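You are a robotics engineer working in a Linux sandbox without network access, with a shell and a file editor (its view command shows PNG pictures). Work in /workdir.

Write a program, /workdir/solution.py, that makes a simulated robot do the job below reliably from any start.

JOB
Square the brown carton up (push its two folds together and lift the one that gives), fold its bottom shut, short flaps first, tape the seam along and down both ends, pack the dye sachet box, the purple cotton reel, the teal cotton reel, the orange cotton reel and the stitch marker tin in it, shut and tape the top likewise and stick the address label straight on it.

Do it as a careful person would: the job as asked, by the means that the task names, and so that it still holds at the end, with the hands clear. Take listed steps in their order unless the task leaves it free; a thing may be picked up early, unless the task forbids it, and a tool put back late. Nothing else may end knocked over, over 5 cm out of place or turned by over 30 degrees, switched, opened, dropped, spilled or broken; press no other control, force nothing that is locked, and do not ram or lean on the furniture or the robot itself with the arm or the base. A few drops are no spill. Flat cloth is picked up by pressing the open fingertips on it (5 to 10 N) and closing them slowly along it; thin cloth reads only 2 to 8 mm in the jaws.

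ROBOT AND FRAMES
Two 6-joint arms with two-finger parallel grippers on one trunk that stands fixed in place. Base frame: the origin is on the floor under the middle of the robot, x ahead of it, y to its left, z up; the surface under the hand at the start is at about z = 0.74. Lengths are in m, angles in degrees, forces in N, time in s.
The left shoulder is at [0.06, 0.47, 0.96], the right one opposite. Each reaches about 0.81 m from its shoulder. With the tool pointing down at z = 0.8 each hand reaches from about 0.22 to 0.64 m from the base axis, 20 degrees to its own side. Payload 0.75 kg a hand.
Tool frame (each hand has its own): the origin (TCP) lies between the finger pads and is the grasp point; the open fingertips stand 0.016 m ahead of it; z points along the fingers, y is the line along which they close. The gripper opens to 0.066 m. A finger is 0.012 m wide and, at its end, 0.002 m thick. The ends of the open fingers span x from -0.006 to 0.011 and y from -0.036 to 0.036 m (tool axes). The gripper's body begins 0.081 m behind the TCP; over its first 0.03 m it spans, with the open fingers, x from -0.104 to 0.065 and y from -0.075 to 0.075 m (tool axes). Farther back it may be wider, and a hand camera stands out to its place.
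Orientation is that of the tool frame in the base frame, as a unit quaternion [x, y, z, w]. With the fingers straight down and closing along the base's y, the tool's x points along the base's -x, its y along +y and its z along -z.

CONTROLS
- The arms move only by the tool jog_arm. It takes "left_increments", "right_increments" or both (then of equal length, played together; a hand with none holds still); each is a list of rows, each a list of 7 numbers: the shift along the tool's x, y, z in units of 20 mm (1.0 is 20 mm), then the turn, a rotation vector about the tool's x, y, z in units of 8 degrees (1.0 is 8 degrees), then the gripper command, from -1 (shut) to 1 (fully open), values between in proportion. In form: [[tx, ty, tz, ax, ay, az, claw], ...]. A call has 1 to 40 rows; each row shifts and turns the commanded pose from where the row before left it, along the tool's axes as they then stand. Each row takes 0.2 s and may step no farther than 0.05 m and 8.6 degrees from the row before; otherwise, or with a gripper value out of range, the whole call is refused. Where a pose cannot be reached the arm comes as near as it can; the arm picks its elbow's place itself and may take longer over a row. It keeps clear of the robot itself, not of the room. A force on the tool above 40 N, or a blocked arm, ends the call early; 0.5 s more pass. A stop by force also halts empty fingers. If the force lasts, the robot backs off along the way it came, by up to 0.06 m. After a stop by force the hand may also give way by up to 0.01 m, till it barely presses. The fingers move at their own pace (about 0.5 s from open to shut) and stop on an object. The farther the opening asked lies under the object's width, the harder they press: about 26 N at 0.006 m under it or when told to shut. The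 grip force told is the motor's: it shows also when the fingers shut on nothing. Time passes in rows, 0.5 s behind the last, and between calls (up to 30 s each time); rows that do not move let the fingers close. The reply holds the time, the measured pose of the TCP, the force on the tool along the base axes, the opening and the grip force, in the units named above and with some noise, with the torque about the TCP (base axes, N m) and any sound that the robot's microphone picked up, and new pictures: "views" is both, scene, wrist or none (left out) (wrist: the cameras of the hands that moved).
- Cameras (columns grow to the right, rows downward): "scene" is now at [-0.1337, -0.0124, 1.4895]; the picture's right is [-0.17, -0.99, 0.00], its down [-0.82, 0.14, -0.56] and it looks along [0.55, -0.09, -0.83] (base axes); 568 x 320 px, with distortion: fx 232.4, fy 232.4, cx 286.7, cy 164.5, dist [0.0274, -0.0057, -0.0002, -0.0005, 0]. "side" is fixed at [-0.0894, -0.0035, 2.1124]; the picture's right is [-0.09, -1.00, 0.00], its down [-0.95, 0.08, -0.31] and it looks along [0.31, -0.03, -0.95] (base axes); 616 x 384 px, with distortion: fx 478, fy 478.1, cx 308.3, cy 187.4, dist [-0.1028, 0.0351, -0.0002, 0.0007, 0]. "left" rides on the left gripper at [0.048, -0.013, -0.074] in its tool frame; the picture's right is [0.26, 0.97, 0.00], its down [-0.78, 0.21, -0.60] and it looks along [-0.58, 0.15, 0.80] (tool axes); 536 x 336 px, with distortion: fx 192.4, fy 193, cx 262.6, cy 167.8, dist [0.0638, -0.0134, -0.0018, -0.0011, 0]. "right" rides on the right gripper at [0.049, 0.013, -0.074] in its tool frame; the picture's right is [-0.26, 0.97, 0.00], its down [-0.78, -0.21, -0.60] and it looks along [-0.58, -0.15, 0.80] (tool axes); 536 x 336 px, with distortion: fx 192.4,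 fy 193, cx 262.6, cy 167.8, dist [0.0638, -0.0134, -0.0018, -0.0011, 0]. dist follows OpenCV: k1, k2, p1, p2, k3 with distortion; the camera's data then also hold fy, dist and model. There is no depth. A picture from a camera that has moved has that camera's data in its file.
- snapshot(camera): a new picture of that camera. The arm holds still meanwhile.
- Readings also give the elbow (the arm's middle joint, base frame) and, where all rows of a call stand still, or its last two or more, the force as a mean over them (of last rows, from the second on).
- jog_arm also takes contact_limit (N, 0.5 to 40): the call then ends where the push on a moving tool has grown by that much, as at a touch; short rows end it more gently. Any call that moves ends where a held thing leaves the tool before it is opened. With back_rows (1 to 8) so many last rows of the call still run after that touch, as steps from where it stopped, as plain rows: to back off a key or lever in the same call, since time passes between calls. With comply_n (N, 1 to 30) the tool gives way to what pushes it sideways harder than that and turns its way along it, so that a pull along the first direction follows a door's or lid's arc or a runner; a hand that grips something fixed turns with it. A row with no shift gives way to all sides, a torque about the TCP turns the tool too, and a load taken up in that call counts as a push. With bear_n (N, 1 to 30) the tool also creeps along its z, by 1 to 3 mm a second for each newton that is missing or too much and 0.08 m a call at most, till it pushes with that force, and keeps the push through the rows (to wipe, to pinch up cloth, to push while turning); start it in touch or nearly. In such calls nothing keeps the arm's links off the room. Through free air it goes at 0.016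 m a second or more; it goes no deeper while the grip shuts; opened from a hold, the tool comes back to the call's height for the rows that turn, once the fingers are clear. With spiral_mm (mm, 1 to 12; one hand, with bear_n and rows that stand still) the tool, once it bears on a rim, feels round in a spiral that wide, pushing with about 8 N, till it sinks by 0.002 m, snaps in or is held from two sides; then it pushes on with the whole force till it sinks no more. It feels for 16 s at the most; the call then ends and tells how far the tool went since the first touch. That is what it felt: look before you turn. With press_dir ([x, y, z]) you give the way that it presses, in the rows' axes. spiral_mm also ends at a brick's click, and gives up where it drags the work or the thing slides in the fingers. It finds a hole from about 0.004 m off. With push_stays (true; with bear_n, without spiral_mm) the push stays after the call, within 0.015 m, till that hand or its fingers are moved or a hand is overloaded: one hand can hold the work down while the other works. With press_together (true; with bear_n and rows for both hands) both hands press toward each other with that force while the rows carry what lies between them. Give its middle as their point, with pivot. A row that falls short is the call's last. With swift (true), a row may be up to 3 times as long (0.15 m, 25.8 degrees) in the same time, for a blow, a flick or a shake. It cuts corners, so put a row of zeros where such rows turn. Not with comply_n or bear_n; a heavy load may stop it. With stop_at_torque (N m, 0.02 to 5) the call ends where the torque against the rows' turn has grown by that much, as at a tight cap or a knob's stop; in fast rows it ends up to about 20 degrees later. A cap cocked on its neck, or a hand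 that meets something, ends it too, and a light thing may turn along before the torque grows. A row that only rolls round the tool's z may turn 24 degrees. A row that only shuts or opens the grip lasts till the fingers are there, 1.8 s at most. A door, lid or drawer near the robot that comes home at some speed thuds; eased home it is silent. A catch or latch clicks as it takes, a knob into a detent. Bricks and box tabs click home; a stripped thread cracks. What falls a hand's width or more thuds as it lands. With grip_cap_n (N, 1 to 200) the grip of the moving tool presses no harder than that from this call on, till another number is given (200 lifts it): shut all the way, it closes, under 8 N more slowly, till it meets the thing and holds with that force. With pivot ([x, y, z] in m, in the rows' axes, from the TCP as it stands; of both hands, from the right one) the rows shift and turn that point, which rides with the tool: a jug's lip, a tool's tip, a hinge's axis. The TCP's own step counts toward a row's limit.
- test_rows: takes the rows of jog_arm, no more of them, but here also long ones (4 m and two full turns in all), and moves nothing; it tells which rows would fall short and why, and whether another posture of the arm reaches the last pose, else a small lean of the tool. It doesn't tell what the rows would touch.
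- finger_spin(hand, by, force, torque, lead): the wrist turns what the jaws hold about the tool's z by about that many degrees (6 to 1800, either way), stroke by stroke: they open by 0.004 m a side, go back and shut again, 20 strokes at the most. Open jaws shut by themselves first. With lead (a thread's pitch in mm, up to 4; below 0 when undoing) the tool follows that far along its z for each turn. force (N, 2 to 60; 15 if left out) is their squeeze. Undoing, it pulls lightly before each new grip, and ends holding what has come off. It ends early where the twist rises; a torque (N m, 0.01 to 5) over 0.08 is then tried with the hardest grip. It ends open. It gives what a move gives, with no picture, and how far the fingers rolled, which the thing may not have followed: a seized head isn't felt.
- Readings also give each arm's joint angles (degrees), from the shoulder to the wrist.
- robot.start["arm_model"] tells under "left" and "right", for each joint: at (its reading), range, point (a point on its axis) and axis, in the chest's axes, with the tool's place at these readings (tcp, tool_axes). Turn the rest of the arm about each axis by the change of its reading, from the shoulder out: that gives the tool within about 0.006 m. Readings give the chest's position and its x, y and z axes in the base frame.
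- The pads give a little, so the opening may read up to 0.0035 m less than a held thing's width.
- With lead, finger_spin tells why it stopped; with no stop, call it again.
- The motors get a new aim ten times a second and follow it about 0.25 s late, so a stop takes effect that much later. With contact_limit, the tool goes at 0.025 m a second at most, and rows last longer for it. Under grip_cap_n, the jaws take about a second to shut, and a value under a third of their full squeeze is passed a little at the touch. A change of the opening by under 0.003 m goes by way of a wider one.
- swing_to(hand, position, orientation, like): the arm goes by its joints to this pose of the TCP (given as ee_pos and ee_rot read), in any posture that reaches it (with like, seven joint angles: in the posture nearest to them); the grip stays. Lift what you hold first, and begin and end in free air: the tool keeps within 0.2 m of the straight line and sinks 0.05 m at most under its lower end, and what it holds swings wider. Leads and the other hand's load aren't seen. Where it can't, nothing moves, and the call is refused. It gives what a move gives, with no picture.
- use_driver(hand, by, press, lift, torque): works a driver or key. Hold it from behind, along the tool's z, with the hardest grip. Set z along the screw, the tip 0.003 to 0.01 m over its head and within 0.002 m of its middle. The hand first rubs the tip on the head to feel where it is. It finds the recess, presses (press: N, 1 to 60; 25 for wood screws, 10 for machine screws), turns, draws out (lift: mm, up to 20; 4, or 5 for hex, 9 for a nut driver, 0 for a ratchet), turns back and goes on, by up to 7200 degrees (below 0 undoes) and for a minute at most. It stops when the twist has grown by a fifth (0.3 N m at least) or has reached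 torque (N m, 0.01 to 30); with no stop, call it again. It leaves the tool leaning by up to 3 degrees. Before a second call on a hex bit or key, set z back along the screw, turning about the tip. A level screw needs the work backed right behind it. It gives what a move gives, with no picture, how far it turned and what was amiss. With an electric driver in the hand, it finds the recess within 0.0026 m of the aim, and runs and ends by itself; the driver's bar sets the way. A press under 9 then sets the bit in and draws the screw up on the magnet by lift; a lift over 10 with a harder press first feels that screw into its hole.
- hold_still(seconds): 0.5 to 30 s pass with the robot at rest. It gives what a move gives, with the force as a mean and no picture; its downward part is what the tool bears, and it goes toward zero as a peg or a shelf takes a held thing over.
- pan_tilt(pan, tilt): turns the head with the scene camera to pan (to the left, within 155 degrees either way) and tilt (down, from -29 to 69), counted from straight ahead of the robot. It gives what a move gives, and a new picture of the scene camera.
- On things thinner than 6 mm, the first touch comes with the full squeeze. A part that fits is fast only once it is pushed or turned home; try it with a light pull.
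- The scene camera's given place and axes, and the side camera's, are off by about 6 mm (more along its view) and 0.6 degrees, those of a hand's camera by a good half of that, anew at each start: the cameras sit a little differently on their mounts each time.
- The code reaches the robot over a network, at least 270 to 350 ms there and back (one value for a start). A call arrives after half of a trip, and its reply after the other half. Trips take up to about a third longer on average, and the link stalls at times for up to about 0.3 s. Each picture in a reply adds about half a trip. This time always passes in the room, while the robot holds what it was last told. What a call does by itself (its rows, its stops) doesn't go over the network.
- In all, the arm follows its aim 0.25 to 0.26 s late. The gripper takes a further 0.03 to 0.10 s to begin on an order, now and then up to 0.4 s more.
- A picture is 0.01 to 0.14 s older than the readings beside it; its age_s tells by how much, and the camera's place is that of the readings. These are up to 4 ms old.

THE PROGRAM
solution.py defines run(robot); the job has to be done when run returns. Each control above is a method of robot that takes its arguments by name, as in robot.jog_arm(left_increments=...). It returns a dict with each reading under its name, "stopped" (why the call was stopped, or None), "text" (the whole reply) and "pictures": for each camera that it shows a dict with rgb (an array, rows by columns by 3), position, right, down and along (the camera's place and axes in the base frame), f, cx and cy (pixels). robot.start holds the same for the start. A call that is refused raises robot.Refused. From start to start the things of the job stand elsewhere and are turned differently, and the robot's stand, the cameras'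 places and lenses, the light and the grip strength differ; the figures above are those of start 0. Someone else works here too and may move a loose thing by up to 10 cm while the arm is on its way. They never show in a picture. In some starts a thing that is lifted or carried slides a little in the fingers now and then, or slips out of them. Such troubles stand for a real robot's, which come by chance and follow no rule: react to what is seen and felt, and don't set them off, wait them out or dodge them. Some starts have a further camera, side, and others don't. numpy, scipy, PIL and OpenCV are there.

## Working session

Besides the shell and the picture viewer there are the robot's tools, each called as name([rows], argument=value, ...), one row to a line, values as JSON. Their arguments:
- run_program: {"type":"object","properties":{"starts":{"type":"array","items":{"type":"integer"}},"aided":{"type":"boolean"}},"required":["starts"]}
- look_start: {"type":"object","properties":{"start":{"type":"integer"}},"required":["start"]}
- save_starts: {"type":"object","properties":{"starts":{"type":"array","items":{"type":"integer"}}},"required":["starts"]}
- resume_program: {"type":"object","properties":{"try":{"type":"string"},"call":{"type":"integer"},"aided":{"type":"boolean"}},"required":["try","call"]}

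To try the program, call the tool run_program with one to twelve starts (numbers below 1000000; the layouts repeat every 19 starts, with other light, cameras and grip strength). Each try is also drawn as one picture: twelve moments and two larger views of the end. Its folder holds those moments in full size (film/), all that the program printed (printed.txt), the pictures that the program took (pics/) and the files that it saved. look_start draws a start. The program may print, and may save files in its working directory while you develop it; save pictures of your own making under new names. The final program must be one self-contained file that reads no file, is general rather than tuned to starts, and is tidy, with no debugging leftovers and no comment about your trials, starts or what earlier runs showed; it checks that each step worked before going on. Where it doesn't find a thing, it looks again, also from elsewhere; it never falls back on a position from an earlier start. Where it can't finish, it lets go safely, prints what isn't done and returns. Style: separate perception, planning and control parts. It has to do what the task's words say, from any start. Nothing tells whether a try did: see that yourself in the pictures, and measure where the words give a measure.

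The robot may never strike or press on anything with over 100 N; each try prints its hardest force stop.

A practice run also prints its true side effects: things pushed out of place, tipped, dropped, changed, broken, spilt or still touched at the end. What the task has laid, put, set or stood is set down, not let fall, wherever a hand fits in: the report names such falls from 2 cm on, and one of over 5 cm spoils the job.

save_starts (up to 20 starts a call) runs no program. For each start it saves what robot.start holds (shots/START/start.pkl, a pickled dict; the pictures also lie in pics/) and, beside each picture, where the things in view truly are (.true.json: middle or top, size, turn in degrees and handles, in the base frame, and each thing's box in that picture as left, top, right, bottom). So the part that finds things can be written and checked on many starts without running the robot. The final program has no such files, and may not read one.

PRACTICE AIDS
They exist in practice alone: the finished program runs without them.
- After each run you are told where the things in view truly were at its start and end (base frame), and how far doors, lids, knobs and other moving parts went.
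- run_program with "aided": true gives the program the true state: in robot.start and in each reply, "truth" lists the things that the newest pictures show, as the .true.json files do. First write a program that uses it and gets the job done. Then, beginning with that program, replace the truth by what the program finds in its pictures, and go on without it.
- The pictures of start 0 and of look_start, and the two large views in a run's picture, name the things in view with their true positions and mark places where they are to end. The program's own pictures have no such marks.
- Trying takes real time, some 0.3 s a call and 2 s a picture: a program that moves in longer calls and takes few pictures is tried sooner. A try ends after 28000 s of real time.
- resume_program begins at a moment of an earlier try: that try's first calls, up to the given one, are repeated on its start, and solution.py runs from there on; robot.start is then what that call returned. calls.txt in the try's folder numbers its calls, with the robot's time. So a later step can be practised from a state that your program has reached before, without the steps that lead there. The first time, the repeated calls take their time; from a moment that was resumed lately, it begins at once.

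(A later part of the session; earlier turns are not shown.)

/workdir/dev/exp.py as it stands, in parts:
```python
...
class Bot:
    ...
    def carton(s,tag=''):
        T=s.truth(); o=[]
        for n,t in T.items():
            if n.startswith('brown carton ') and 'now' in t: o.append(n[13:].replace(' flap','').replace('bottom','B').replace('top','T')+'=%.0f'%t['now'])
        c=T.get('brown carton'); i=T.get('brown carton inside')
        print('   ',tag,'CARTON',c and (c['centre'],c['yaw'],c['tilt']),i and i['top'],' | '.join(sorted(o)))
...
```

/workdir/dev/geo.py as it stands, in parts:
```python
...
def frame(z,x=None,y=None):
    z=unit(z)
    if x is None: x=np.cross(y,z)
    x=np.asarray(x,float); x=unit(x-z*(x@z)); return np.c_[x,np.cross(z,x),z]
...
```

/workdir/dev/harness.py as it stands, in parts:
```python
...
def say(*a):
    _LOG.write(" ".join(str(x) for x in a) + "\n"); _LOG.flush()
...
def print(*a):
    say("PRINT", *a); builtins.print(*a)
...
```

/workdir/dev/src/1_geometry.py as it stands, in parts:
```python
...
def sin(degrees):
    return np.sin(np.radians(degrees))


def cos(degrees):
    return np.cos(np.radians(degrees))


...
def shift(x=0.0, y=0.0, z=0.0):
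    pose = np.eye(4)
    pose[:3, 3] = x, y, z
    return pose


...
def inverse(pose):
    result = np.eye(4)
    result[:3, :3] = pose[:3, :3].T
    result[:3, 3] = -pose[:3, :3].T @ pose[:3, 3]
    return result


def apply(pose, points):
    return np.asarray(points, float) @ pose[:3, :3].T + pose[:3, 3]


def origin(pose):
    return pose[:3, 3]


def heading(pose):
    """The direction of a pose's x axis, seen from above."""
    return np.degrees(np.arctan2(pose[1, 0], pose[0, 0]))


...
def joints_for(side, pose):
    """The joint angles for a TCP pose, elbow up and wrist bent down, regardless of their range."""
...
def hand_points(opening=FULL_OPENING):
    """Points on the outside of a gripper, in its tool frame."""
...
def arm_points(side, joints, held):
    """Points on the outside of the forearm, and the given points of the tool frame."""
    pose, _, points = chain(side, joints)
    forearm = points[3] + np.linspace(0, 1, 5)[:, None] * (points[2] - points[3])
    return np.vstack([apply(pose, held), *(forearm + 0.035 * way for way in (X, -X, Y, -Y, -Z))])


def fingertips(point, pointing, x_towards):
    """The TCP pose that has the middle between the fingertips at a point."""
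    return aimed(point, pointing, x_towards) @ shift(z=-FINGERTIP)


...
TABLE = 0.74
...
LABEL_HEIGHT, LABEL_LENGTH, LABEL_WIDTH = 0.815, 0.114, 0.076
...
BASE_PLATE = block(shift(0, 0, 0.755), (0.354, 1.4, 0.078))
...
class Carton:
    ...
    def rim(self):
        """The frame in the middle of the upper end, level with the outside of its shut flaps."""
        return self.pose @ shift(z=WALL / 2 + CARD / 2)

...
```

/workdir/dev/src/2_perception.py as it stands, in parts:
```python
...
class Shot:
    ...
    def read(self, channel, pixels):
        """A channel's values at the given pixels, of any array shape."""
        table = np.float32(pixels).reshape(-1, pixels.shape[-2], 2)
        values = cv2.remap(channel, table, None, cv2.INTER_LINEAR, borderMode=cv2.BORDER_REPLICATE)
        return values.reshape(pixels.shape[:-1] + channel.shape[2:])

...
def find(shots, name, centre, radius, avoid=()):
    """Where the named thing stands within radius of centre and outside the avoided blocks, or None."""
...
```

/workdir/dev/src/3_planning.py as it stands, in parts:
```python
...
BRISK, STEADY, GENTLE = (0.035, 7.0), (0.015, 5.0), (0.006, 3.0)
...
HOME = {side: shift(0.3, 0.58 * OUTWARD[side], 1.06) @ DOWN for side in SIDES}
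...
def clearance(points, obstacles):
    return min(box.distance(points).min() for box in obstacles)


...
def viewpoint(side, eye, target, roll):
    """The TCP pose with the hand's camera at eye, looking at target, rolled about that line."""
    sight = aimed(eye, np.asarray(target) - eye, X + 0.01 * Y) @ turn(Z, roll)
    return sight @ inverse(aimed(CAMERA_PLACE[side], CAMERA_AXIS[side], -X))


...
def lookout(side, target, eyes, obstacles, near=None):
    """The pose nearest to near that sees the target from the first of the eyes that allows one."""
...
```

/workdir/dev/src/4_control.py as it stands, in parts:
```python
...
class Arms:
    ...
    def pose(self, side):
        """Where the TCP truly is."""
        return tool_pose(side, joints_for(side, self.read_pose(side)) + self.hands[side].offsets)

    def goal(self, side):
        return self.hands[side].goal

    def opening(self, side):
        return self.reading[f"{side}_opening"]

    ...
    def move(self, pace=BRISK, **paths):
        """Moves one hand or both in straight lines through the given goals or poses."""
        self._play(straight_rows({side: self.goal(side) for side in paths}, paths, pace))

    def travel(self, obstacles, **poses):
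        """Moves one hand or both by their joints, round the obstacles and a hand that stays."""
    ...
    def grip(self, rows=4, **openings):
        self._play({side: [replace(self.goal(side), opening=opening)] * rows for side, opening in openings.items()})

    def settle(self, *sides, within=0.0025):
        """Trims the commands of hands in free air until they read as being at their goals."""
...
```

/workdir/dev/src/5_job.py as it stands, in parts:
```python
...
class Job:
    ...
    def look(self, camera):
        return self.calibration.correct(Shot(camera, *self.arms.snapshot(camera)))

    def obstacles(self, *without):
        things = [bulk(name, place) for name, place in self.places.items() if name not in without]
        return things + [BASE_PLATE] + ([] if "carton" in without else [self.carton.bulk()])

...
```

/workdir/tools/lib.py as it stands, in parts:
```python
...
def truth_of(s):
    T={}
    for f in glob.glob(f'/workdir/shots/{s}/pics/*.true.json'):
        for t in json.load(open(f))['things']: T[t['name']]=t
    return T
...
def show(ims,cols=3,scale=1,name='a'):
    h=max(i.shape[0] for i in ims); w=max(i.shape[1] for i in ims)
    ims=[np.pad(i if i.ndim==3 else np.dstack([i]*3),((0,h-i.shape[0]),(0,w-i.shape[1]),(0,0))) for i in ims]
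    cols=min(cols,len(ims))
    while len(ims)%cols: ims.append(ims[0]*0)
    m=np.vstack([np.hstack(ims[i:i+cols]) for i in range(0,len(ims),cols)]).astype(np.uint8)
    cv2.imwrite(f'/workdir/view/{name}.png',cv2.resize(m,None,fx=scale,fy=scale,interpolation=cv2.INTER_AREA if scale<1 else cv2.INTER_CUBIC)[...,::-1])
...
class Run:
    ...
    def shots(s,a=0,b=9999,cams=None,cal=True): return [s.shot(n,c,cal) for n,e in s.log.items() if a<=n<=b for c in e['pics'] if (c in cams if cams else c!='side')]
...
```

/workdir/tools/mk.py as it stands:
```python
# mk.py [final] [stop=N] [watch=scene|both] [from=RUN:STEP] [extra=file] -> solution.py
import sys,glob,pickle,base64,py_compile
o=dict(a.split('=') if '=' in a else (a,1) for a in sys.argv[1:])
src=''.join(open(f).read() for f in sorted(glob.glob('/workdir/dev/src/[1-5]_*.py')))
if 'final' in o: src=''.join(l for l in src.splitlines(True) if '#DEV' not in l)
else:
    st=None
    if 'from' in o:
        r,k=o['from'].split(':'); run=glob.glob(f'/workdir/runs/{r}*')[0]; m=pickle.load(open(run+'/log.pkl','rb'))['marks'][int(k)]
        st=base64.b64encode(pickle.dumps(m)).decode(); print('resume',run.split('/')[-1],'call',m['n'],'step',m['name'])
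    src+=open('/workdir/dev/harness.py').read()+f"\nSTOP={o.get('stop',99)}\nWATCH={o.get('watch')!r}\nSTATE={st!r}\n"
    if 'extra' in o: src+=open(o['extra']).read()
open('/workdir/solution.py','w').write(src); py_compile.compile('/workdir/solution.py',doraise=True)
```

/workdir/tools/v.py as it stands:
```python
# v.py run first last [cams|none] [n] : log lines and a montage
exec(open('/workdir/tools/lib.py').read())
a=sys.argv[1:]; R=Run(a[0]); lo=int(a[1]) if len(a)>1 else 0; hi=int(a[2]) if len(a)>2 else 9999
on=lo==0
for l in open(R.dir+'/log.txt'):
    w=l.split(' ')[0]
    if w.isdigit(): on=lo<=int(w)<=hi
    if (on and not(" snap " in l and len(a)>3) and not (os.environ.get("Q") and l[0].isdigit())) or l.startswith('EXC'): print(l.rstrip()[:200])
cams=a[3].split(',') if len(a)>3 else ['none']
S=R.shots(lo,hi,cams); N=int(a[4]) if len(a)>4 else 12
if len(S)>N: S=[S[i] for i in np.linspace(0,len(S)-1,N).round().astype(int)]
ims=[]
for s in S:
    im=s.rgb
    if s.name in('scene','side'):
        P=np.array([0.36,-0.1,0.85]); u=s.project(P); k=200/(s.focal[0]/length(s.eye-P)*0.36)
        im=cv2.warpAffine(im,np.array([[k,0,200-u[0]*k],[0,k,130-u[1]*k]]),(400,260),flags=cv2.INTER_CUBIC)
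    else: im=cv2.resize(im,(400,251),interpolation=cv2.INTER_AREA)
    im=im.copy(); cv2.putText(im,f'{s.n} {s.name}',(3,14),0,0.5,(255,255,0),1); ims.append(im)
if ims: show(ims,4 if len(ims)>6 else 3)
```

```bash
cd /workdir && python3 tools/v.py - 0 999 scene 12
```

```text
== 16 far (call 263)
264 t662 roll:1606 jog_ | r [ 0.468 -0.151  1.033] e[-9 12 -4] r1.6 F[  7   0 -11] T0.83 o0.0230
    TEXT heard: rip, rip
      TRUE in [0.334, -0.066, 0.748] yaw -36.0 tilt 90 bT=91 bW=93 fB=90 fT=91 lB=90 lT=103 lW=87
   >> roller [132   7  -7] believed [109   4  -2] lean 1 ['rip', 'rip']
266 t672 roll:1606 jog_ | r [ 0.322 -0.046  1.056] e[3 1 0] r1.1 F[ 0 -6  4] T0.29 o0.0216
    TEXT heard: rip, rip, rip, rip
      TRUE in [0.335, -0.066, 0.748] yaw -36.0 tilt 90 bT=91 bW=92 fB=90 fT=91 lB=90 lT=103 lW=88
   >> roller [13  6 15] believed [ 5  4 16] lean 18 ['rip', 'rip', 'rip', 'rip']
268 t674 tape_far_half:1625 jog_ | l [ 0.248 -0.006  0.92 ] e[2 1 1] r0.7
      TRUE in [0.334, -0.066, 0.748] yaw -36.0 tilt 90 bT=91 bW=92 fT=91 lB=90 lT=103 lW=88 rT=103
270 t685 tape_far_half:1628 jog_ | l [ 0.367 -0.005  0.86 ] e[1 0 1] r0.3 F[ 5 -2 23] T0.35
      TRUE in [0.334, -0.066, 0.748] yaw -36.0 tilt 90 bT=91 fB=90 fT=91 lB=90 lT=103 lW=88 rT=103
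== 17 near (call 270)
271 t692 roll:1606 jog_ | r [0.178 0.054 1.04 ] e[ 0 -1 -5] r0.7 F[  0 -13  -8] T0.47 o0.0216
    TEXT heard: rip, rip, rip
      TRUE in [0.334, -0.066, 0.748] yaw -36.0 tilt 90 bT=91 fB=90 fT=91 lB=90 lT=103 lW=87 rT=103
   >> roller [-135    4    7] believed [-141   -1    7] lean 25 ['rip', 'rip', 'rip']
273 t699 roll:1606 jog_ | r [0.14  0.09  0.943] e[14 -3 -1] r1.2 F[-5  4  0] T1.21 o0.0235
    TEXT heard: rip, snap, rip
   >> roller [-123    8  -57] believed [-113    4  -43] lean 46 ['rip', 'snap', 'rip']
275 t702 roll:1606 jog_ | r [0.165 0.068 0.971] e[ 6 -1  7] r3.1 F[-10  19  -4] T0.86 o0.0235
    TEXT heard: rip, snap
      TRUE in [0.335, -0.066, 0.748] yaw -36.0 tilt 90 bT=90 fB=90 fT=91 lB=90 lT=103 lW=87 rT=103
   >> roller [-127    8  -53] believed [-112    5  -41] lean 33 ['rip', 'snap']
277 t706 roll:1606 jog_ | r [0.148 0.077 1.072] e[ 2 -1  0] r0.7 o0.0232
   >> roller [-163    6   40] believed [-148    2   50] lean 28 []
280 t714 tape_near_half:1637 jog_ | l [0.388 0.018 0.914] e[ 4 -1  5] r0.7
      TRUE in [0.335, -0.066, 0.748] yaw -36.0 tilt 90 bT=90 fB=90 fT=91 lT=103 lW=87 rT=103 rW=87
282 t726 put_gun_back:1597 jog_ | r [ 0.42  -0.485  0.771] e[ 4 -1  0] r0.7 o0.0216
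283 t727 put_gun_back:1599 jog_ | r [ 0.417 -0.486  0.758] e[ 2 -1 -3] r0.1 o0.0219
284 t729 put_gun_back:1600 jog_ | r [ 0.418 -0.485  0.758] e[ 2 -1 -3] r0.3
285 t732 put_gun_back:1601 jog_ | r [ 0.419 -0.487  0.87 ] e[ 3 -3 -1] r0.5
286 t733 observe_carton:1432 jog_ | l [0.388 0.018 0.919] e[ 4 -1 11] r1.2 | r [ 0.419 -0.487  0.87 ] e[ 3 -3 -1] r0.4
      TRUE in [0.335, -0.066, 0.748] yaw -36.0 tilt 90 bT=90 bW=93 fT=91 lB=90 lT=103 lW=87 rT=103 rW=87
      confirm 0.0030349794238683126 245 0.9879032258064516
   carton [ 0.332  -0.0702  0.792 ] -36.1 92.1 [90. 90. 90. 90.]
== 18 end (call 290)
```

View /workdir/view/a.png

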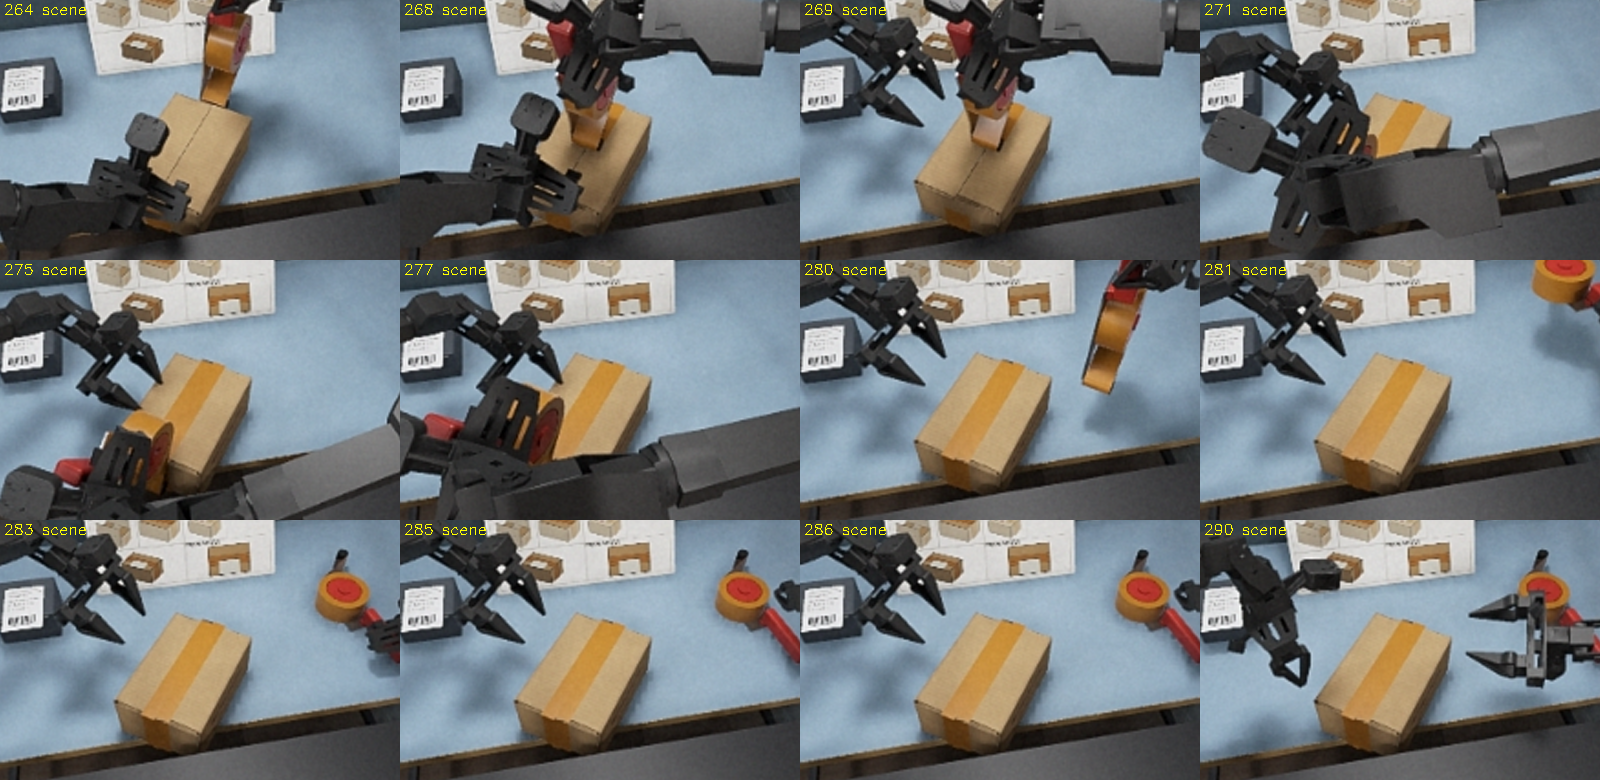

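View /workdir/runs/059_start15/film.png

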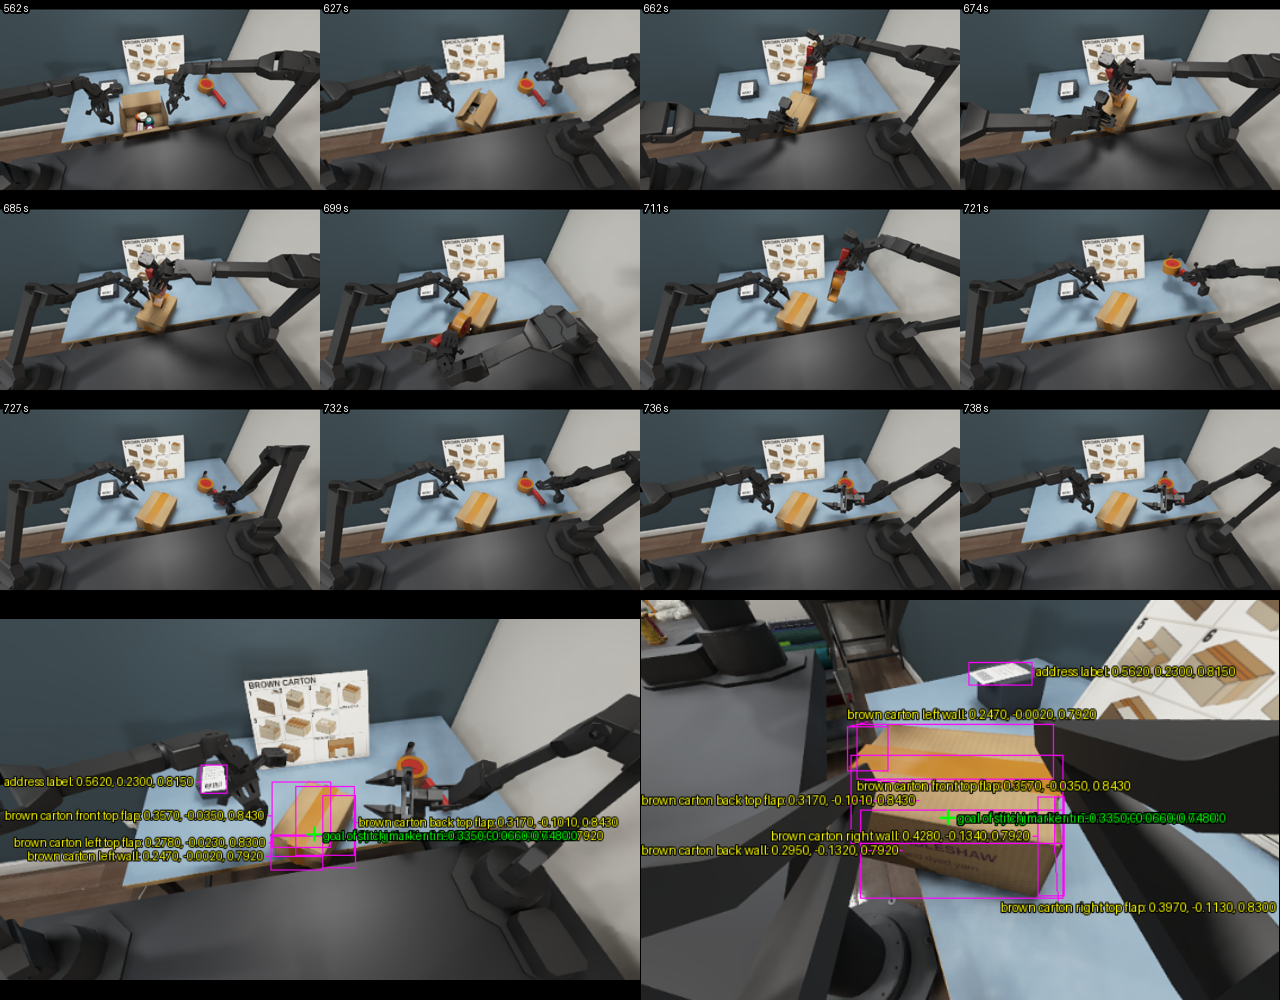

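```bash
cd /workdir
cat > /tmp/t2.py <<'EOF'
exec(open('/workdir/tools/lib.py').read())
T=truth_of(15); print({k:v for k,v in T['address label'].items() if k!='box'})
L=pickle.load(open('/workdir/dev/layouts.pkl','rb'))
for s,d in sorted(L.items()):
    P=d['places']; f=lambda n:'(%.2f %5.2f %4.0f)'%(*origin(P[n])[:2],heading(P[n])) if n in P else '-'
    print(s,'bed (%.2f %5.2f %4.0f)'%(*origin(d['bed'])[:2],heading(d['bed'])),'label',f('address label'),'leaf',f('leaflet'),'gun',f('tape gun'))
EOF
python3 /tmp/t2.py; cat tools/zoom.py | head -30; ls view pics | head -40
```

```text
{'name': 'address label', 'centre': [0.562, 0.23, 0.815], 'size': [0.076, 0.114, 0.0], 'yaw': -90.0, 'tilt': 0, 'foot_top_z': [0.814, 0.816]}
0 bed (0.42 -0.14  -93) label (0.48  0.16   -2) leaf (0.55 -0.25   -1) gun (0.49 -0.58   11)
1 bed (0.31 -0.04  -99) label (0.48  0.23   -4) leaf (0.56 -0.14    0) gun (0.36 -0.38   15)
2 bed (0.37 -0.11  -90) label (0.46  0.18    0) leaf (0.55 -0.15    2) gun (0.38 -0.48   14)
3 bed (0.34 -0.24  -90) label (0.46  0.03    0) leaf (0.55 -0.31    0) gun (0.37 -0.64    9)
4 bed (0.34 -0.21  -73) label (0.50  0.08   -7) leaf (0.58 -0.31    0) gun (0.46 -0.60    4)
5 bed (0.27 -0.26  -83) label (0.45  0.11   25) leaf (0.51 -0.32   -1) gun (0.44 -0.66   16)
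6 bed (0.30 -0.17  -92) label (0.47  0.10    9) leaf (0.50 -0.20    4) gun (0.40 -0.55    0)
7 bed (0.38 -0.15  -87) label (0.53  0.20    0) leaf (0.57 -0.12    2) gun (0.40 -0.52   12)
8 bed (0.33 -0.03  -82) label (0.58  0.14   -8) leaf (0.59 -0.19    0) gun (0.40 -0.45    7)
9 bed (0.34 -0.04  -90) label (0.46  0.23    0) leaf (0.56 -0.12   -1) gun (0.37 -0.46   10)
10 bed (0.39 -0.20  -90) label (0.51  0.08    0) leaf (0.60 -0.26    0) gun (0.42 -0.58   10)
11 bed (0.36 -0.18  -84) label (0.48  0.10  -18) leaf (0.51 -0.26    9) gun (0.44 -0.56   18)
12 bed (0.35 -0.15  -78) label (0.48  0.08   -6) leaf (0.53 -0.24    4) gun (0.36 -0.53    2)
13 bed (0.34 -0.26  -90) label (0.48 -0.03    7) leaf (0.55 -0.38   -2) gun (0.38 -0.70   12)
14 bed (0.34 -0.12  -87) label (0.53  0.18  -15) leaf (0.60 -0.19    1) gun (0.41 -0.52   -2)
15 bed (0.44 -0.04  -90) label (0.56  0.23    0) leaf (0.66 -0.12    0) gun (0.48 -0.47    7)
16 bed (0.34 -0.25  -86) label (0.53 -0.01   16) leaf (0.51 -0.33    3) gun (0.35 -0.67   24)
17 bed (0.37 -0.18  -87) label (0.59  0.12  -20) leaf (0.58 -0.24   -2) gun (0.46 -0.58   -5)
18 bed (0.31 -0.10  -99) label (0.53  0.14    1) leaf (0.54 -0.16   -7) gun (0.38 -0.53   15)
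# zoom.py run half_m x y z idx:cam ... -> view/a.png crops round a world point
import sys,glob,pickle,numpy as np,cv2
exec(open('/workdir/dev/geo.py').read())
a=sys.argv[1:]
run=sorted(glob.glob('/workdir/runs/*'))[-1] if a[0]=='-' else glob.glob('/workdir/runs/'+a[0]+'*')[0]
L=pickle.load(open(run+'/log.pkl','rb')); half=float(a[1]); P=np.array(a[2:5],float); ims=[]
for w in a[5:]:
    i,c=w.split(':'); p=L[int(i)]['pics'][c]; C=Cam(p); u=C.project(P); s=min(200,C.K[0,0]/np.linalg.norm(C.pos-P)*half); k=200/s
    im=cv2.warpAffine(p['rgb'],np.array([[k,0,200-u[0]*k],[0,k,200-u[1]*k]]),(400,400),flags=cv2.INTER_CUBIC); cv2.putText(im,w,(3,14),0,0.5,(255,255,0),1); ims.append(im)
n=min(4,len(ims))
while len(ims)%n: ims.append(ims[0]*0)
cv2.imwrite('/workdir/view/a.png',np.vstack([np.hstack(ims[i:i+n]) for i in range(0,len(ims),n)])[...,::-1])
pics:

view:
a.png
b.png
c.png
r006.png
r007.png
r008.png
r009.png
```

```bash
cd /workdir && cat > dev/x4.py <<'EOF'
def extra(job):
    P=origin(job.places["address label"])+(0,0,0.075)
    job.travel(right=HOME["right"])
    for tgt,eye in ((P+(-0.04,0,0),P+(-0.17,0.02,0.07)),(P+(-0.04,0,0),P+(-0.08,0.14,0.05)),(P,P+(-0.06,0,0.15)),(np.array([0.66,-0.15,0.8]),np.array([0.5,-0.1,0.96]))):
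        try:
            side="left" if tgt[1]>0 else "right"
            job.travel(**{side:lookout(side,tgt,[eye,eye+(0,0,0.03),eye+(-0.03,0,0.06)],job.obstacles(),job.arms.goal(side).pose)}); job.look(side)
        except Failure as e: say(e)
EOF
python3 tools/mk.py from=059:18 extra=dev/x4.py
```

```text
resume 059_start15 call 290 step end
```

resume_program(try="059_start15", call=290, aided=true)

```text
start 15: the program ran to its end; ended at 761 s after 9 calls; force stops 0; side effects: none; picture: runs/060_start15/film.png
truly, at the start (base frame, m): brown carton middle [0.442, -0.045, 0.742], turned -90.0 degrees; dye sachet box middle [0.449, 0.183, 0.755], turned 10.0 degrees; brown carton inside top [0.397, -0.045, 0.818], turned -90.0 degrees; purple cotton reel middle [0.362, 0.306, 0.761], turned -159.0 degrees; teal cotton reel middle [0.337, 0.23, 0.761], turned -80.0 degrees; orange cotton reel middle [0.479, 0.308, 0.761], turned -128.0 degrees; stitch marker tin middle [0.38, 0.399, 0.753], turned 77.0 degrees; address label middle [0.562, 0.23, 0.815], turned -90.0 degrees; brown carton left bottom flap middle [0.357, -0.01, 0.748], turned to 0.0 degrees (shut 90.0, open 0.0); brown carton front bottom flap middle [0.353, -0.045, 0.742], turned to 0.0 degrees (shut 90.0, open 0.0); brown carton left wall middle [0.442, -0.01, 0.748], turned to 2.0 degrees (shut 90.0, open 0.0); brown carton back bottom flap middle [0.353, -0.195, 0.751], turned to 0.0 degrees (shut 90.0, open 0.0); brown carton left top flap middle [0.527, -0.01, 0.748], turned to 0.0 degrees (shut 90.0, open 0.0); brown carton back wall middle [0.442, -0.195, 0.751], turned to 178.0 degrees (shut 90.0, open 0.0); brown carton front top flap middle [0.531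, -0.045, 0.742], turned to 0.0 degrees (shut 90.0, open 0.0); brown carton back top flap middle [0.531, -0.195, 0.751], turned to 0.0 degrees (shut 90.0, open 0.0)
truly, at the end (base frame, m): brown carton middle [0.38, -0.004, 0.792], turned -36.0 degrees; address label middle [0.562, 0.23, 0.815], turned -90.0 degrees; label feeder middle [0.588, 0.23, 0.777], turned -90.0 degrees; brown carton right wall middle [0.428, -0.134, 0.792], turned to 87.4 degrees (shut 90.0, open 0.0); brown carton right top flap middle [0.397, -0.113, 0.83], turned to 103.2 degrees (shut 90.0, open 0.0); leaflet middle [0.741, -0.12, 0.873], turned -90.0 degrees; brown carton front top flap middle [0.357, -0.035, 0.843], turned to 90.6 degrees (shut 90.0, open 0.0); brown carton back top flap middle [0.317, -0.101, 0.843], turned to 90.5 degrees (shut 90.0, open 0.0); brown carton back wall middle [0.295, -0.132, 0.792], turned to 92.6 degrees (shut 90.0, open 0.0); brown carton left top flap middle [0.278, -0.023, 0.83], turned to 103.2 degrees (shut 90.0, open 0.0); brown carton left wall middle [0.247, -0.002, 0.792], turned to 87.4 degrees (shut 90.0, open 0.0); red tape gun middle [0.481, -0.457, 0.769], turned 10.0 degrees
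truly, parts that move: brown carton left bottom flap turns from 90 (shut) to 0 (open) degrees: 0 at the start, 0 to 0 on the way, 0 at the end; brown carton front bottom flap turns from 90 (shut) to 0 (open) degrees: 0 at the start, 0 to 90.1 on the way, 90.1 at the end; brown carton left wall turns from 90 (shut) to 0 (open) degrees: 2 at the start, 2 to 87.5 on the way, 87.4 at the end; brown carton back bottom flap turns from 90 (shut) to 0 (open) degrees: 0 at the start, 0 to 0 on the way, 0 at the end; brown carton left top flap turns from 90 (shut) to 0 (open) degrees: 0 at the start, 0 to 103.3 on the way, 103.2 at the end; brown carton back wall turns from 90 (shut) to 0 (open) degrees: 178 at the start, 92.5 to 178 on the way, 92.6 at the end; brown carton front top flap turns from 90 (shut) to 0 (open) degrees: 0 at the start, 0 to 90.7 on the way, 90.6 at the end; brown carton back top flap turns from 90 (shut) to 0 (open) degrees: 0 at the start, 0 to 90.7 on the way, 90.5 at the end
```

```bash
cd /workdir && cat runs/060*/log.txt | tail -8; python3 - <<'EOF'
exec(open('/workdir/tools/lib.py').read())
R=Run('-'); show([s.rgb for s in R.shots()],2,1.4)
EOF
```

```text
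== 18 end (call 290)
```

View /workdir/view/a.png

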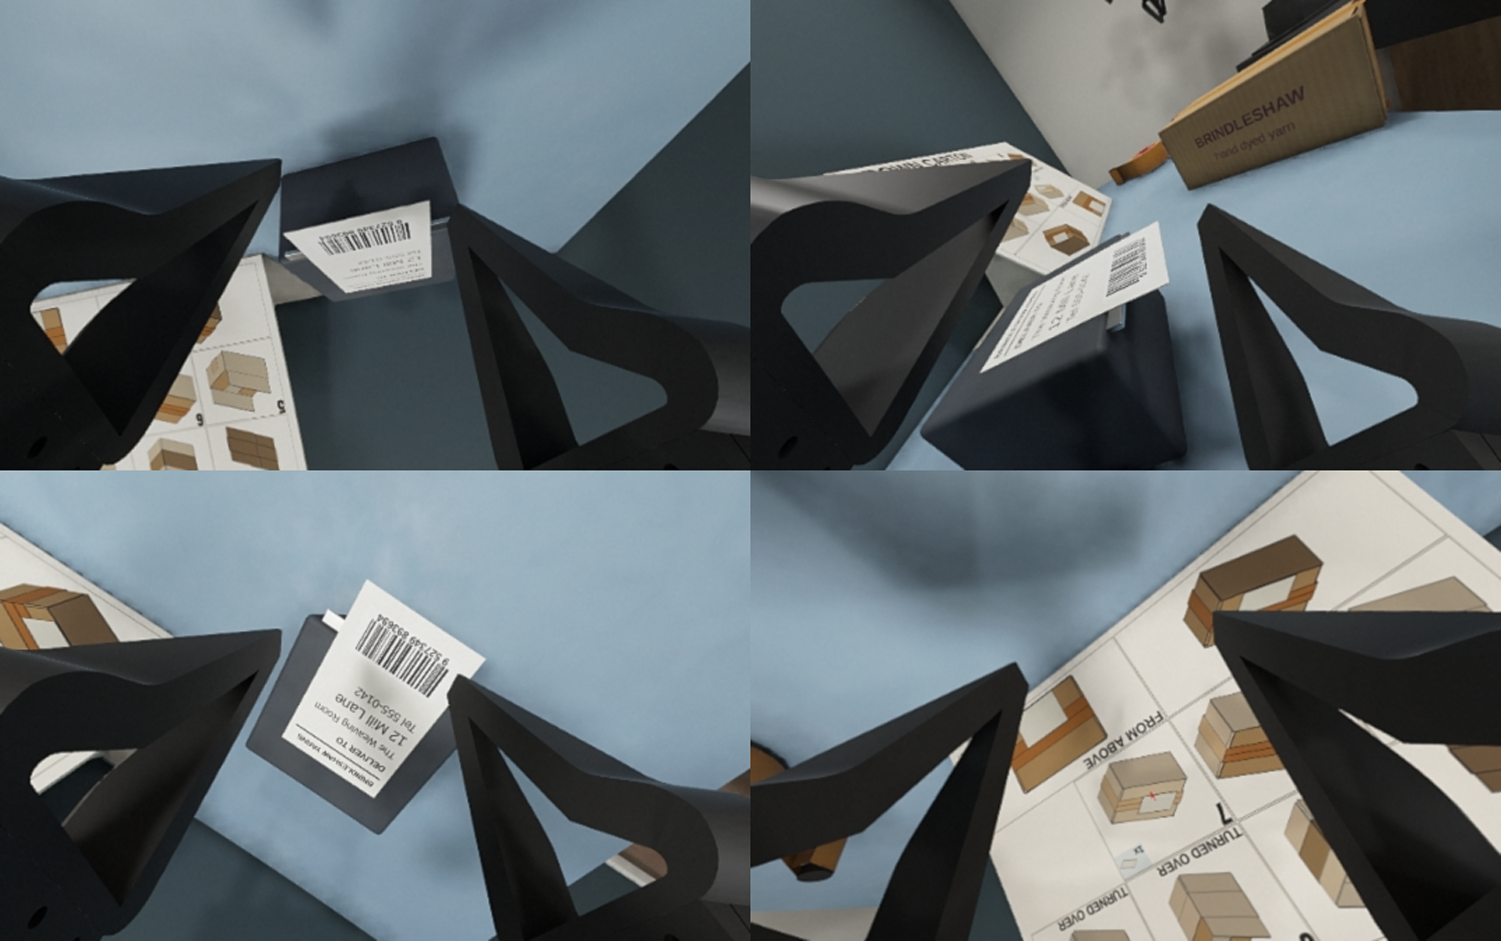

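```bash
cd /workdir && cat > /tmp/t3.py <<'EOF'
exec(open('/workdir/tools/lib.py').read())
R=Run('059'); J=R.job; rim=J.carton.rim
L=pickle.load(open('/workdir/dev/layouts.pkl','rb'))
def pinch(frame,pitch,flip,depth=0.014):
    z=cos(pitch)*X-sin(pitch)*Z
    return frame@fingertips((-LABEL_LENGTH/2+depth,0,0),z,flip*Y)
for flip in (1,-1):
    print('flip',flip)
    for s,d in sorted(L.items()):
        F=shift(z=LABEL_HEIGHT-TABLE)@d['places']['address label']
        print(s,[ (joints_for('left',pinch(F,p,flip)).round().astype(int).tolist()) for p in (15,30)], round(clearance(arm_points('left',joints_for('left',pinch(F,15,flip)),hand_points()),[BASE_PLATE]),3))
    for p in (20,30,45): print('lay',p,joints_for('left',pinch(rim@shift(y=0.03),p,flip)).round())
EOF
python3 /tmp/t3.py
```

```text
flip 1
0 [[61, 40, 119, -114, 65, 70], [58, 32, 118, -103, 48, 56]] 0.04
1 [[53, 36, 135, -129, 69, 83], [50, 26, 134, -122, 47, 70]] 0.037
2 [[63, 39, 123, -112, 67, 73], [59, 30, 123, -103, 50, 59]] 0.025
3 [[71, 51, 89, -95, 66, 48], [69, 45, 88, -80, 55, 34]] 0.025
4 [[63, 45, 104, -113, 60, 61], [60, 38, 103, -98, 44, 45]] 0.052
5 [[71, 55, 80, -75, 84, 45], [68, 48, 82, -64, 73, 37]] 0.024
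6 [[69, 49, 95, -91, 71, 53], [66, 42, 96, -79, 59, 40]] 0.031
7 [[51, 40, 119, -122, 63, 72], [49, 32, 118, -111, 44, 57]] 0.075
8 [[48, 45, 106, -130, 54, 67], [46, 38, 103, -113, 35, 49]] 0.124
9 [[58, 36, 133, -119, 69, 80], [54, 26, 133, -112, 50, 67]] 0.025
10 [[63, 48, 96, -104, 62, 54], [60, 42, 95, -88, 49, 38]] 0.061
11 [[58, 40, 119, -134, 59, 74], [56, 32, 117, -122, 39, 60]] 0.051
12 [[64, 44, 106, -111, 62, 62], [62, 37, 105, -97, 46, 46]] 0.044
13 [[73, 66, 56, -82, 73, 29], [70, 60, 56, -67, 67, 18]] 0.037
14 [[45, 38, 126, -146, 61, 81], [43, 29, 124, -138, 38, 70]] 0.08
15 [[44, 40, 119, -130, 61, 73], [41, 32, 117, -118, 41, 59]] 0.105
16 [[68, 82, 22, -77, 81, 12], [66, 75, 27, -61, 77, 6]] 0.062
17 [[42, 44, 108, -152, 49, 77], [41, 37, 105, -138, 27, 62]] 0.145
18 [[57, 44, 107, -111, 62, 62], [55, 37, 106, -97, 46, 47]] 0.073
lay 20 [  76.   35.  113. -125.   48.   62.]
lay 30 [  75.   31.  110. -112.   36.   48.]
lay 45 [ 72.  29. 103. -70.  26.   5.]
flip -1
0 [[61, 40, 119, -114, 65, -110], [58, 32, 118, -103, 48, -124]] 0.04
1 [[53, 36, 135, -129, 69, -97], [50, 26, 134, -122, 47, -110]] 0.037
2 [[63, 39, 123, -112, 67, -107], [59, 30, 123, -103, 50, -121]] 0.025
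3 [[71, 51, 89, -95, 66, -132], [69, 45, 88, -80, 55, -146]] 0.025
4 [[63, 45, 104, -113, 60, -119], [60, 38, 103, -98, 44, -135]] 0.052
5 [[71, 55, 80, -75, 84, -135], [68, 48, 82, -64, 73, -143]] 0.024
6 [[69, 49, 95, -91, 71, -127], [66, 42, 96, -79, 59, -140]] 0.031
7 [[51, 40, 119, -122, 63, -108], [49, 32, 118, -111, 44, -123]] 0.075
8 [[48, 45, 106, -130, 54, -113], [46, 38, 103, -113, 35, -131]] 0.124
9 [[58, 36, 133, -119, 69, -100], [54, 26, 133, -112, 50, -113]] 0.025
10 [[63, 48, 96, -104, 62, -126], [60, 42, 95, -88, 49, -142]] 0.061
11 [[58, 40, 119, -134, 59, -106], [56, 32, 117, -122, 39, -120]] 0.051
12 [[64, 44, 106, -111, 62, -118], [62, 37, 105, -97, 46, -134]] 0.044
13 [[73, 66, 56, -82, 73, -151], [70, 60, 56, -67, 67, -162]] 0.037
14 [[45, 38, 126, -146, 61, -99], [43, 29, 124, -138, 38, -110]] 0.08
15 [[44, 40, 119, -130, 61, -107], [41, 32, 117, -118, 41, -121]] 0.105
16 [[68, 82, 22, -77, 81, -168], [66, 75, 27, -61, 77, -174]] 0.062
17 [[42, 44, 108, -152, 49, -103], [41, 37, 105, -138, 27, -118]] 0.145
18 [[57, 44, 107, -111, 62, -118], [55, 37, 106, -97, 46, -133]] 0.073
lay 20 [  76.   35.  113. -125.   48. -118.]
lay 30 [  75.   31.  110. -112.   36. -132.]
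lay 45 [  72.   29.  103.  -70.   26. -175.]
```

```bash
cd /workdir && cat > dev/x4.py <<'EOF'
def lab(job):
    job.look("right"); t={t["name"]:t for t in job.arms.robot.last.get("truth",[])}.get("address label")
    if t: say("   label",{k:v for k,v in t.items() if k not in("box","name")},"in hand",np.round(apply(inverse(job.arms.pose("left")),np.array(t["centre"])+(-0.003,-0.003,0))*1000), "o",job.arms.opening("left"))
def pinch(frame,pitch,depth=0.014):
    return frame@fingertips((-LABEL_LENGTH/2+depth,0,0),cos(pitch)*X-sin(pitch)*Z,Y)
def extra(job):
    arms=job.arms
    job.travel(right=viewpoint("right",np.array([0.56,-0.25,0.9]),np.array([0.68,-0.27,0.8]),180)); job.look("right")
    P=origin(job.places["address label"])+(0,0,0.075)
    job.travel(right=lookout("right",P+(-0.08,0,0.02),[P+(-0.1,-0.24,0.13),P+(-0.1,-0.3,0.17)],job.obstacles()))
    job.travel(left=lookout("left",P,[P+(-0.08,0.02,0.17)],job.obstacles()))
    place=find([job.look("left")],"address label",P,0.12); say(origin(place),heading(place))
    F=shift(z=LABEL_HEIGHT-TABLE)@place; g=pinch(F,15)
    job.travel(left=shift(-0.04,0,0.06)@g); arms.grip(left=0.02)
    arms.move(STEADY,left=F@shift(-0.03)@inverse(F)@g); arms.settle("left",within=0.0015); lab(job); job.look("left")
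    arms.move(GENTLE,left=g); lab(job); job.look("left")
    arms.grip(left=0.0); lab(job); job.look("left")
    for d in ((-0.005,0,0.02),(-0.01,0,0.05),(-0.03,0,0.09),(-0.06,0,0.13)):
        arms.move(GENTLE,left=shift(*d)@g); lab(job)
    job.look("left"); job.look("scene")
EOF
python3 tools/mk.py from=059:18 extra=dev/x4.py
```

```text
resume 059_start15 call 290 step end
```

resume_program(try="059_start15", call=290, aided=true)

```text
start 15: the program ran to its end; ended at 788 s after 28 calls; force stops 0; side effects: yarn label is still touched; picture: runs/061_start15/film.png
truly, at the start (base frame, m): brown carton middle [0.442, -0.045, 0.742], turned -90.0 degrees; dye sachet box middle [0.449, 0.183, 0.755], turned 10.0 degrees; brown carton inside top [0.397, -0.045, 0.818], turned -90.0 degrees; purple cotton reel middle [0.362, 0.306, 0.761], turned -159.0 degrees; teal cotton reel middle [0.337, 0.23, 0.761], turned -80.0 degrees; orange cotton reel middle [0.479, 0.308, 0.761], turned -128.0 degrees; stitch marker tin middle [0.38, 0.399, 0.753], turned 77.0 degrees; address label middle [0.562, 0.23, 0.815], turned -90.0 degrees; brown carton left bottom flap middle [0.357, -0.01, 0.748], turned to 0.0 degrees (shut 90.0, open 0.0); brown carton front bottom flap middle [0.353, -0.045, 0.742], turned to 0.0 degrees (shut 90.0, open 0.0); brown carton left wall middle [0.442, -0.01, 0.748], turned to 2.0 degrees (shut 90.0, open 0.0); brown carton back bottom flap middle [0.353, -0.195, 0.751], turned to 0.0 degrees (shut 90.0, open 0.0); brown carton left top flap middle [0.527, -0.01, 0.748], turned to 0.0 degrees (shut 90.0, open 0.0); brown carton back wall middle [0.442, -0.195, 0.751], turned to 178.0 degrees (shut 90.0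, open 0.0); brown carton front top flap middle [0.531, -0.045, 0.742], turned to 0.0 degrees (shut 90.0, open 0.0); brown carton back top flap middle [0.531, -0.195, 0.751], turned to 0.0 degrees (shut 90.0, open 0.0)
truly, at the end (base frame, m): brown carton middle [0.38, -0.004, 0.792], turned -36.0 degrees; address label middle [0.495, 0.228, 0.926], turned -90.0 degrees; brown carton front top flap middle [0.357, -0.035, 0.843], turned to 90.6 degrees (shut 90.0, open 0.0); brown carton right top flap middle [0.397, -0.113, 0.83], turned to 103.2 degrees (shut 90.0, open 0.0); brown carton front bottom flap middle [0.357, -0.035, 0.742], turned to 90.1 degrees (shut 90.0, open 0.0); label feeder middle [0.588, 0.23, 0.777], turned -90.0 degrees; brown carton left top flap middle [0.278, -0.023, 0.83], turned to 103.2 degrees (shut 90.0, open 0.0); brown carton right wall middle [0.428, -0.134, 0.792], turned to 87.4 degrees (shut 90.0, open 0.0); brown carton back top flap middle [0.317, -0.101, 0.843], turned to 90.5 degrees (shut 90.0, open 0.0); brown carton left wall middle [0.247, -0.002, 0.792], turned to 87.4 degrees (shut 90.0, open 0.0); brown carton back wall middle [0.295, -0.132, 0.792], turned to 92.6 degrees (shut 90.0, open 0.0); leaflet middle [0.741, -0.12, 0.873], turned -90.0 degrees
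truly, parts that move: brown carton left bottom flap turns from 90 (shut) to 0 (open) degrees: 0 at the start, 0 to 0 on the way, 0 at the end; brown carton front bottom flap turns from 90 (shut) to 0 (open) degrees: 0 at the start, 0 to 90.1 on the way, 90.1 at the end; brown carton left wall turns from 90 (shut) to 0 (open) degrees: 2 at the start, 2 to 87.4 on the way, 87.4 at the end; brown carton back bottom flap turns from 90 (shut) to 0 (open) degrees: 0 at the start, 0 to 0 on the way, 0 at the end; brown carton left top flap turns from 90 (shut) to 0 (open) degrees: 0 at the start, 0 to 103.2 on the way, 103.2 at the end; brown carton back wall turns from 90 (shut) to 0 (open) degrees: 178 at the start, 92.6 to 178 on the way, 92.6 at the end; brown carton front top flap turns from 90 (shut) to 0 (open) degrees: 0 at the start, 0 to 90.6 on the way, 90.6 at the end; brown carton back top flap turns from 90 (shut) to 0 (open) degrees: 0 at the start, 0 to 90.5 on the way, 90.5 at the end
```

```bash
cd /workdir && python3 tools/v.py - 0 999 left,right 16
```

```text
== 18 end (call 290)
[0.56   0.2271 0.74  ] 0.0
298 t766 extra:1756 jog_ | l [0.46  0.227 0.881] e[-1  0  2] r0.6 o0.0205
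299 t768 extra:1757 jog_ | l [0.473 0.228 0.821] e[2 1 2] r0.6 o0.0205
300 t769 extra:1757 jog_ | l [0.471 0.227 0.82 ] e[0 0 1] r0.2 o0.0205
   label {'centre': [0.562, 0.23, 0.815], 'size': [0.076, 0.114, 0.0], 'yaw': -90.0, 'tilt': 0, 'foot_top_z': [0.814, 0.816]} in hand [ 0. 18. 86.] o 0.0205
303 t772 extra:1758 jog_ | l [0.502 0.227 0.819] e[ 0  0 -1] r0.3 o0.0205
   label {'centre': [0.562, 0.23, 0.815], 'size': [0.076, 0.114, 0.0], 'yaw': -90.0, 'tilt': 0, 'foot_top_z': [0.814, 0.816]} in hand [ 0. 11. 56.] o 0.0205
306 t775 extra:1759 jog_ | l [0.503 0.226 0.821] e[ 1 -1  2] r0.6 o0.0008
   label {'centre': [0.562, 0.23, 0.818], 'size': [0.076, 0.114, 0.0], 'yaw': -90.0, 'tilt': 0, 'foot_top_z': [0.815, 0.822]} in hand [ 1. 11. 55.] o 0.0008
309 t778 extra:1761 jog_ | l [0.498 0.225 0.842] e[ 1 -2  3] r0.7 o0.0000
   label {'centre': [0.556, 0.229, 0.829], 'size': [0.076, 0.114, 0.0], 'yaw': -90.0, 'tilt': 15, 'foot_top_z': [0.815, 0.843]} in hand [ 1.  2. 57.] o 0.0
311 t780 extra:1761 jog_ | l [0.493 0.224 0.872] e[ 1 -3  3] r0.8 o0.0000
   label {'centre': [0.547, 0.228, 0.847], 'size': [0.076, 0.114, 0.0], 'yaw': -90.0, 'tilt': 30, 'foot_top_z': [0.822, 0.873]} in hand [  1. -11.  56.] o 0.0
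313 t783 extra:1761 jog_ | l [0.472 0.225 0.91 ] e[ 0 -2  1] r0.8 o0.0000
   label {'centre': [0.525, 0.229, 0.886], 'size': [0.076, 0.114, 0.0], 'yaw': -90.0, 'tilt': 30, 'foot_top_z': [0.86, 0.911]} in hand [  1. -10.  55.] o 0.0
315 t786 extra:1761 jog_ | l [0.442 0.225 0.95 ] e[ 0 -2  1] r0.7 o0.0000
   label {'centre': [0.495, 0.228, 0.926], 'size': [0.076, 0.114, 0.0], 'yaw': -90.0, 'tilt': 30, 'foot_top_z': [0.9, 0.951]} in hand [  1. -11.  55.] o 0.0
```

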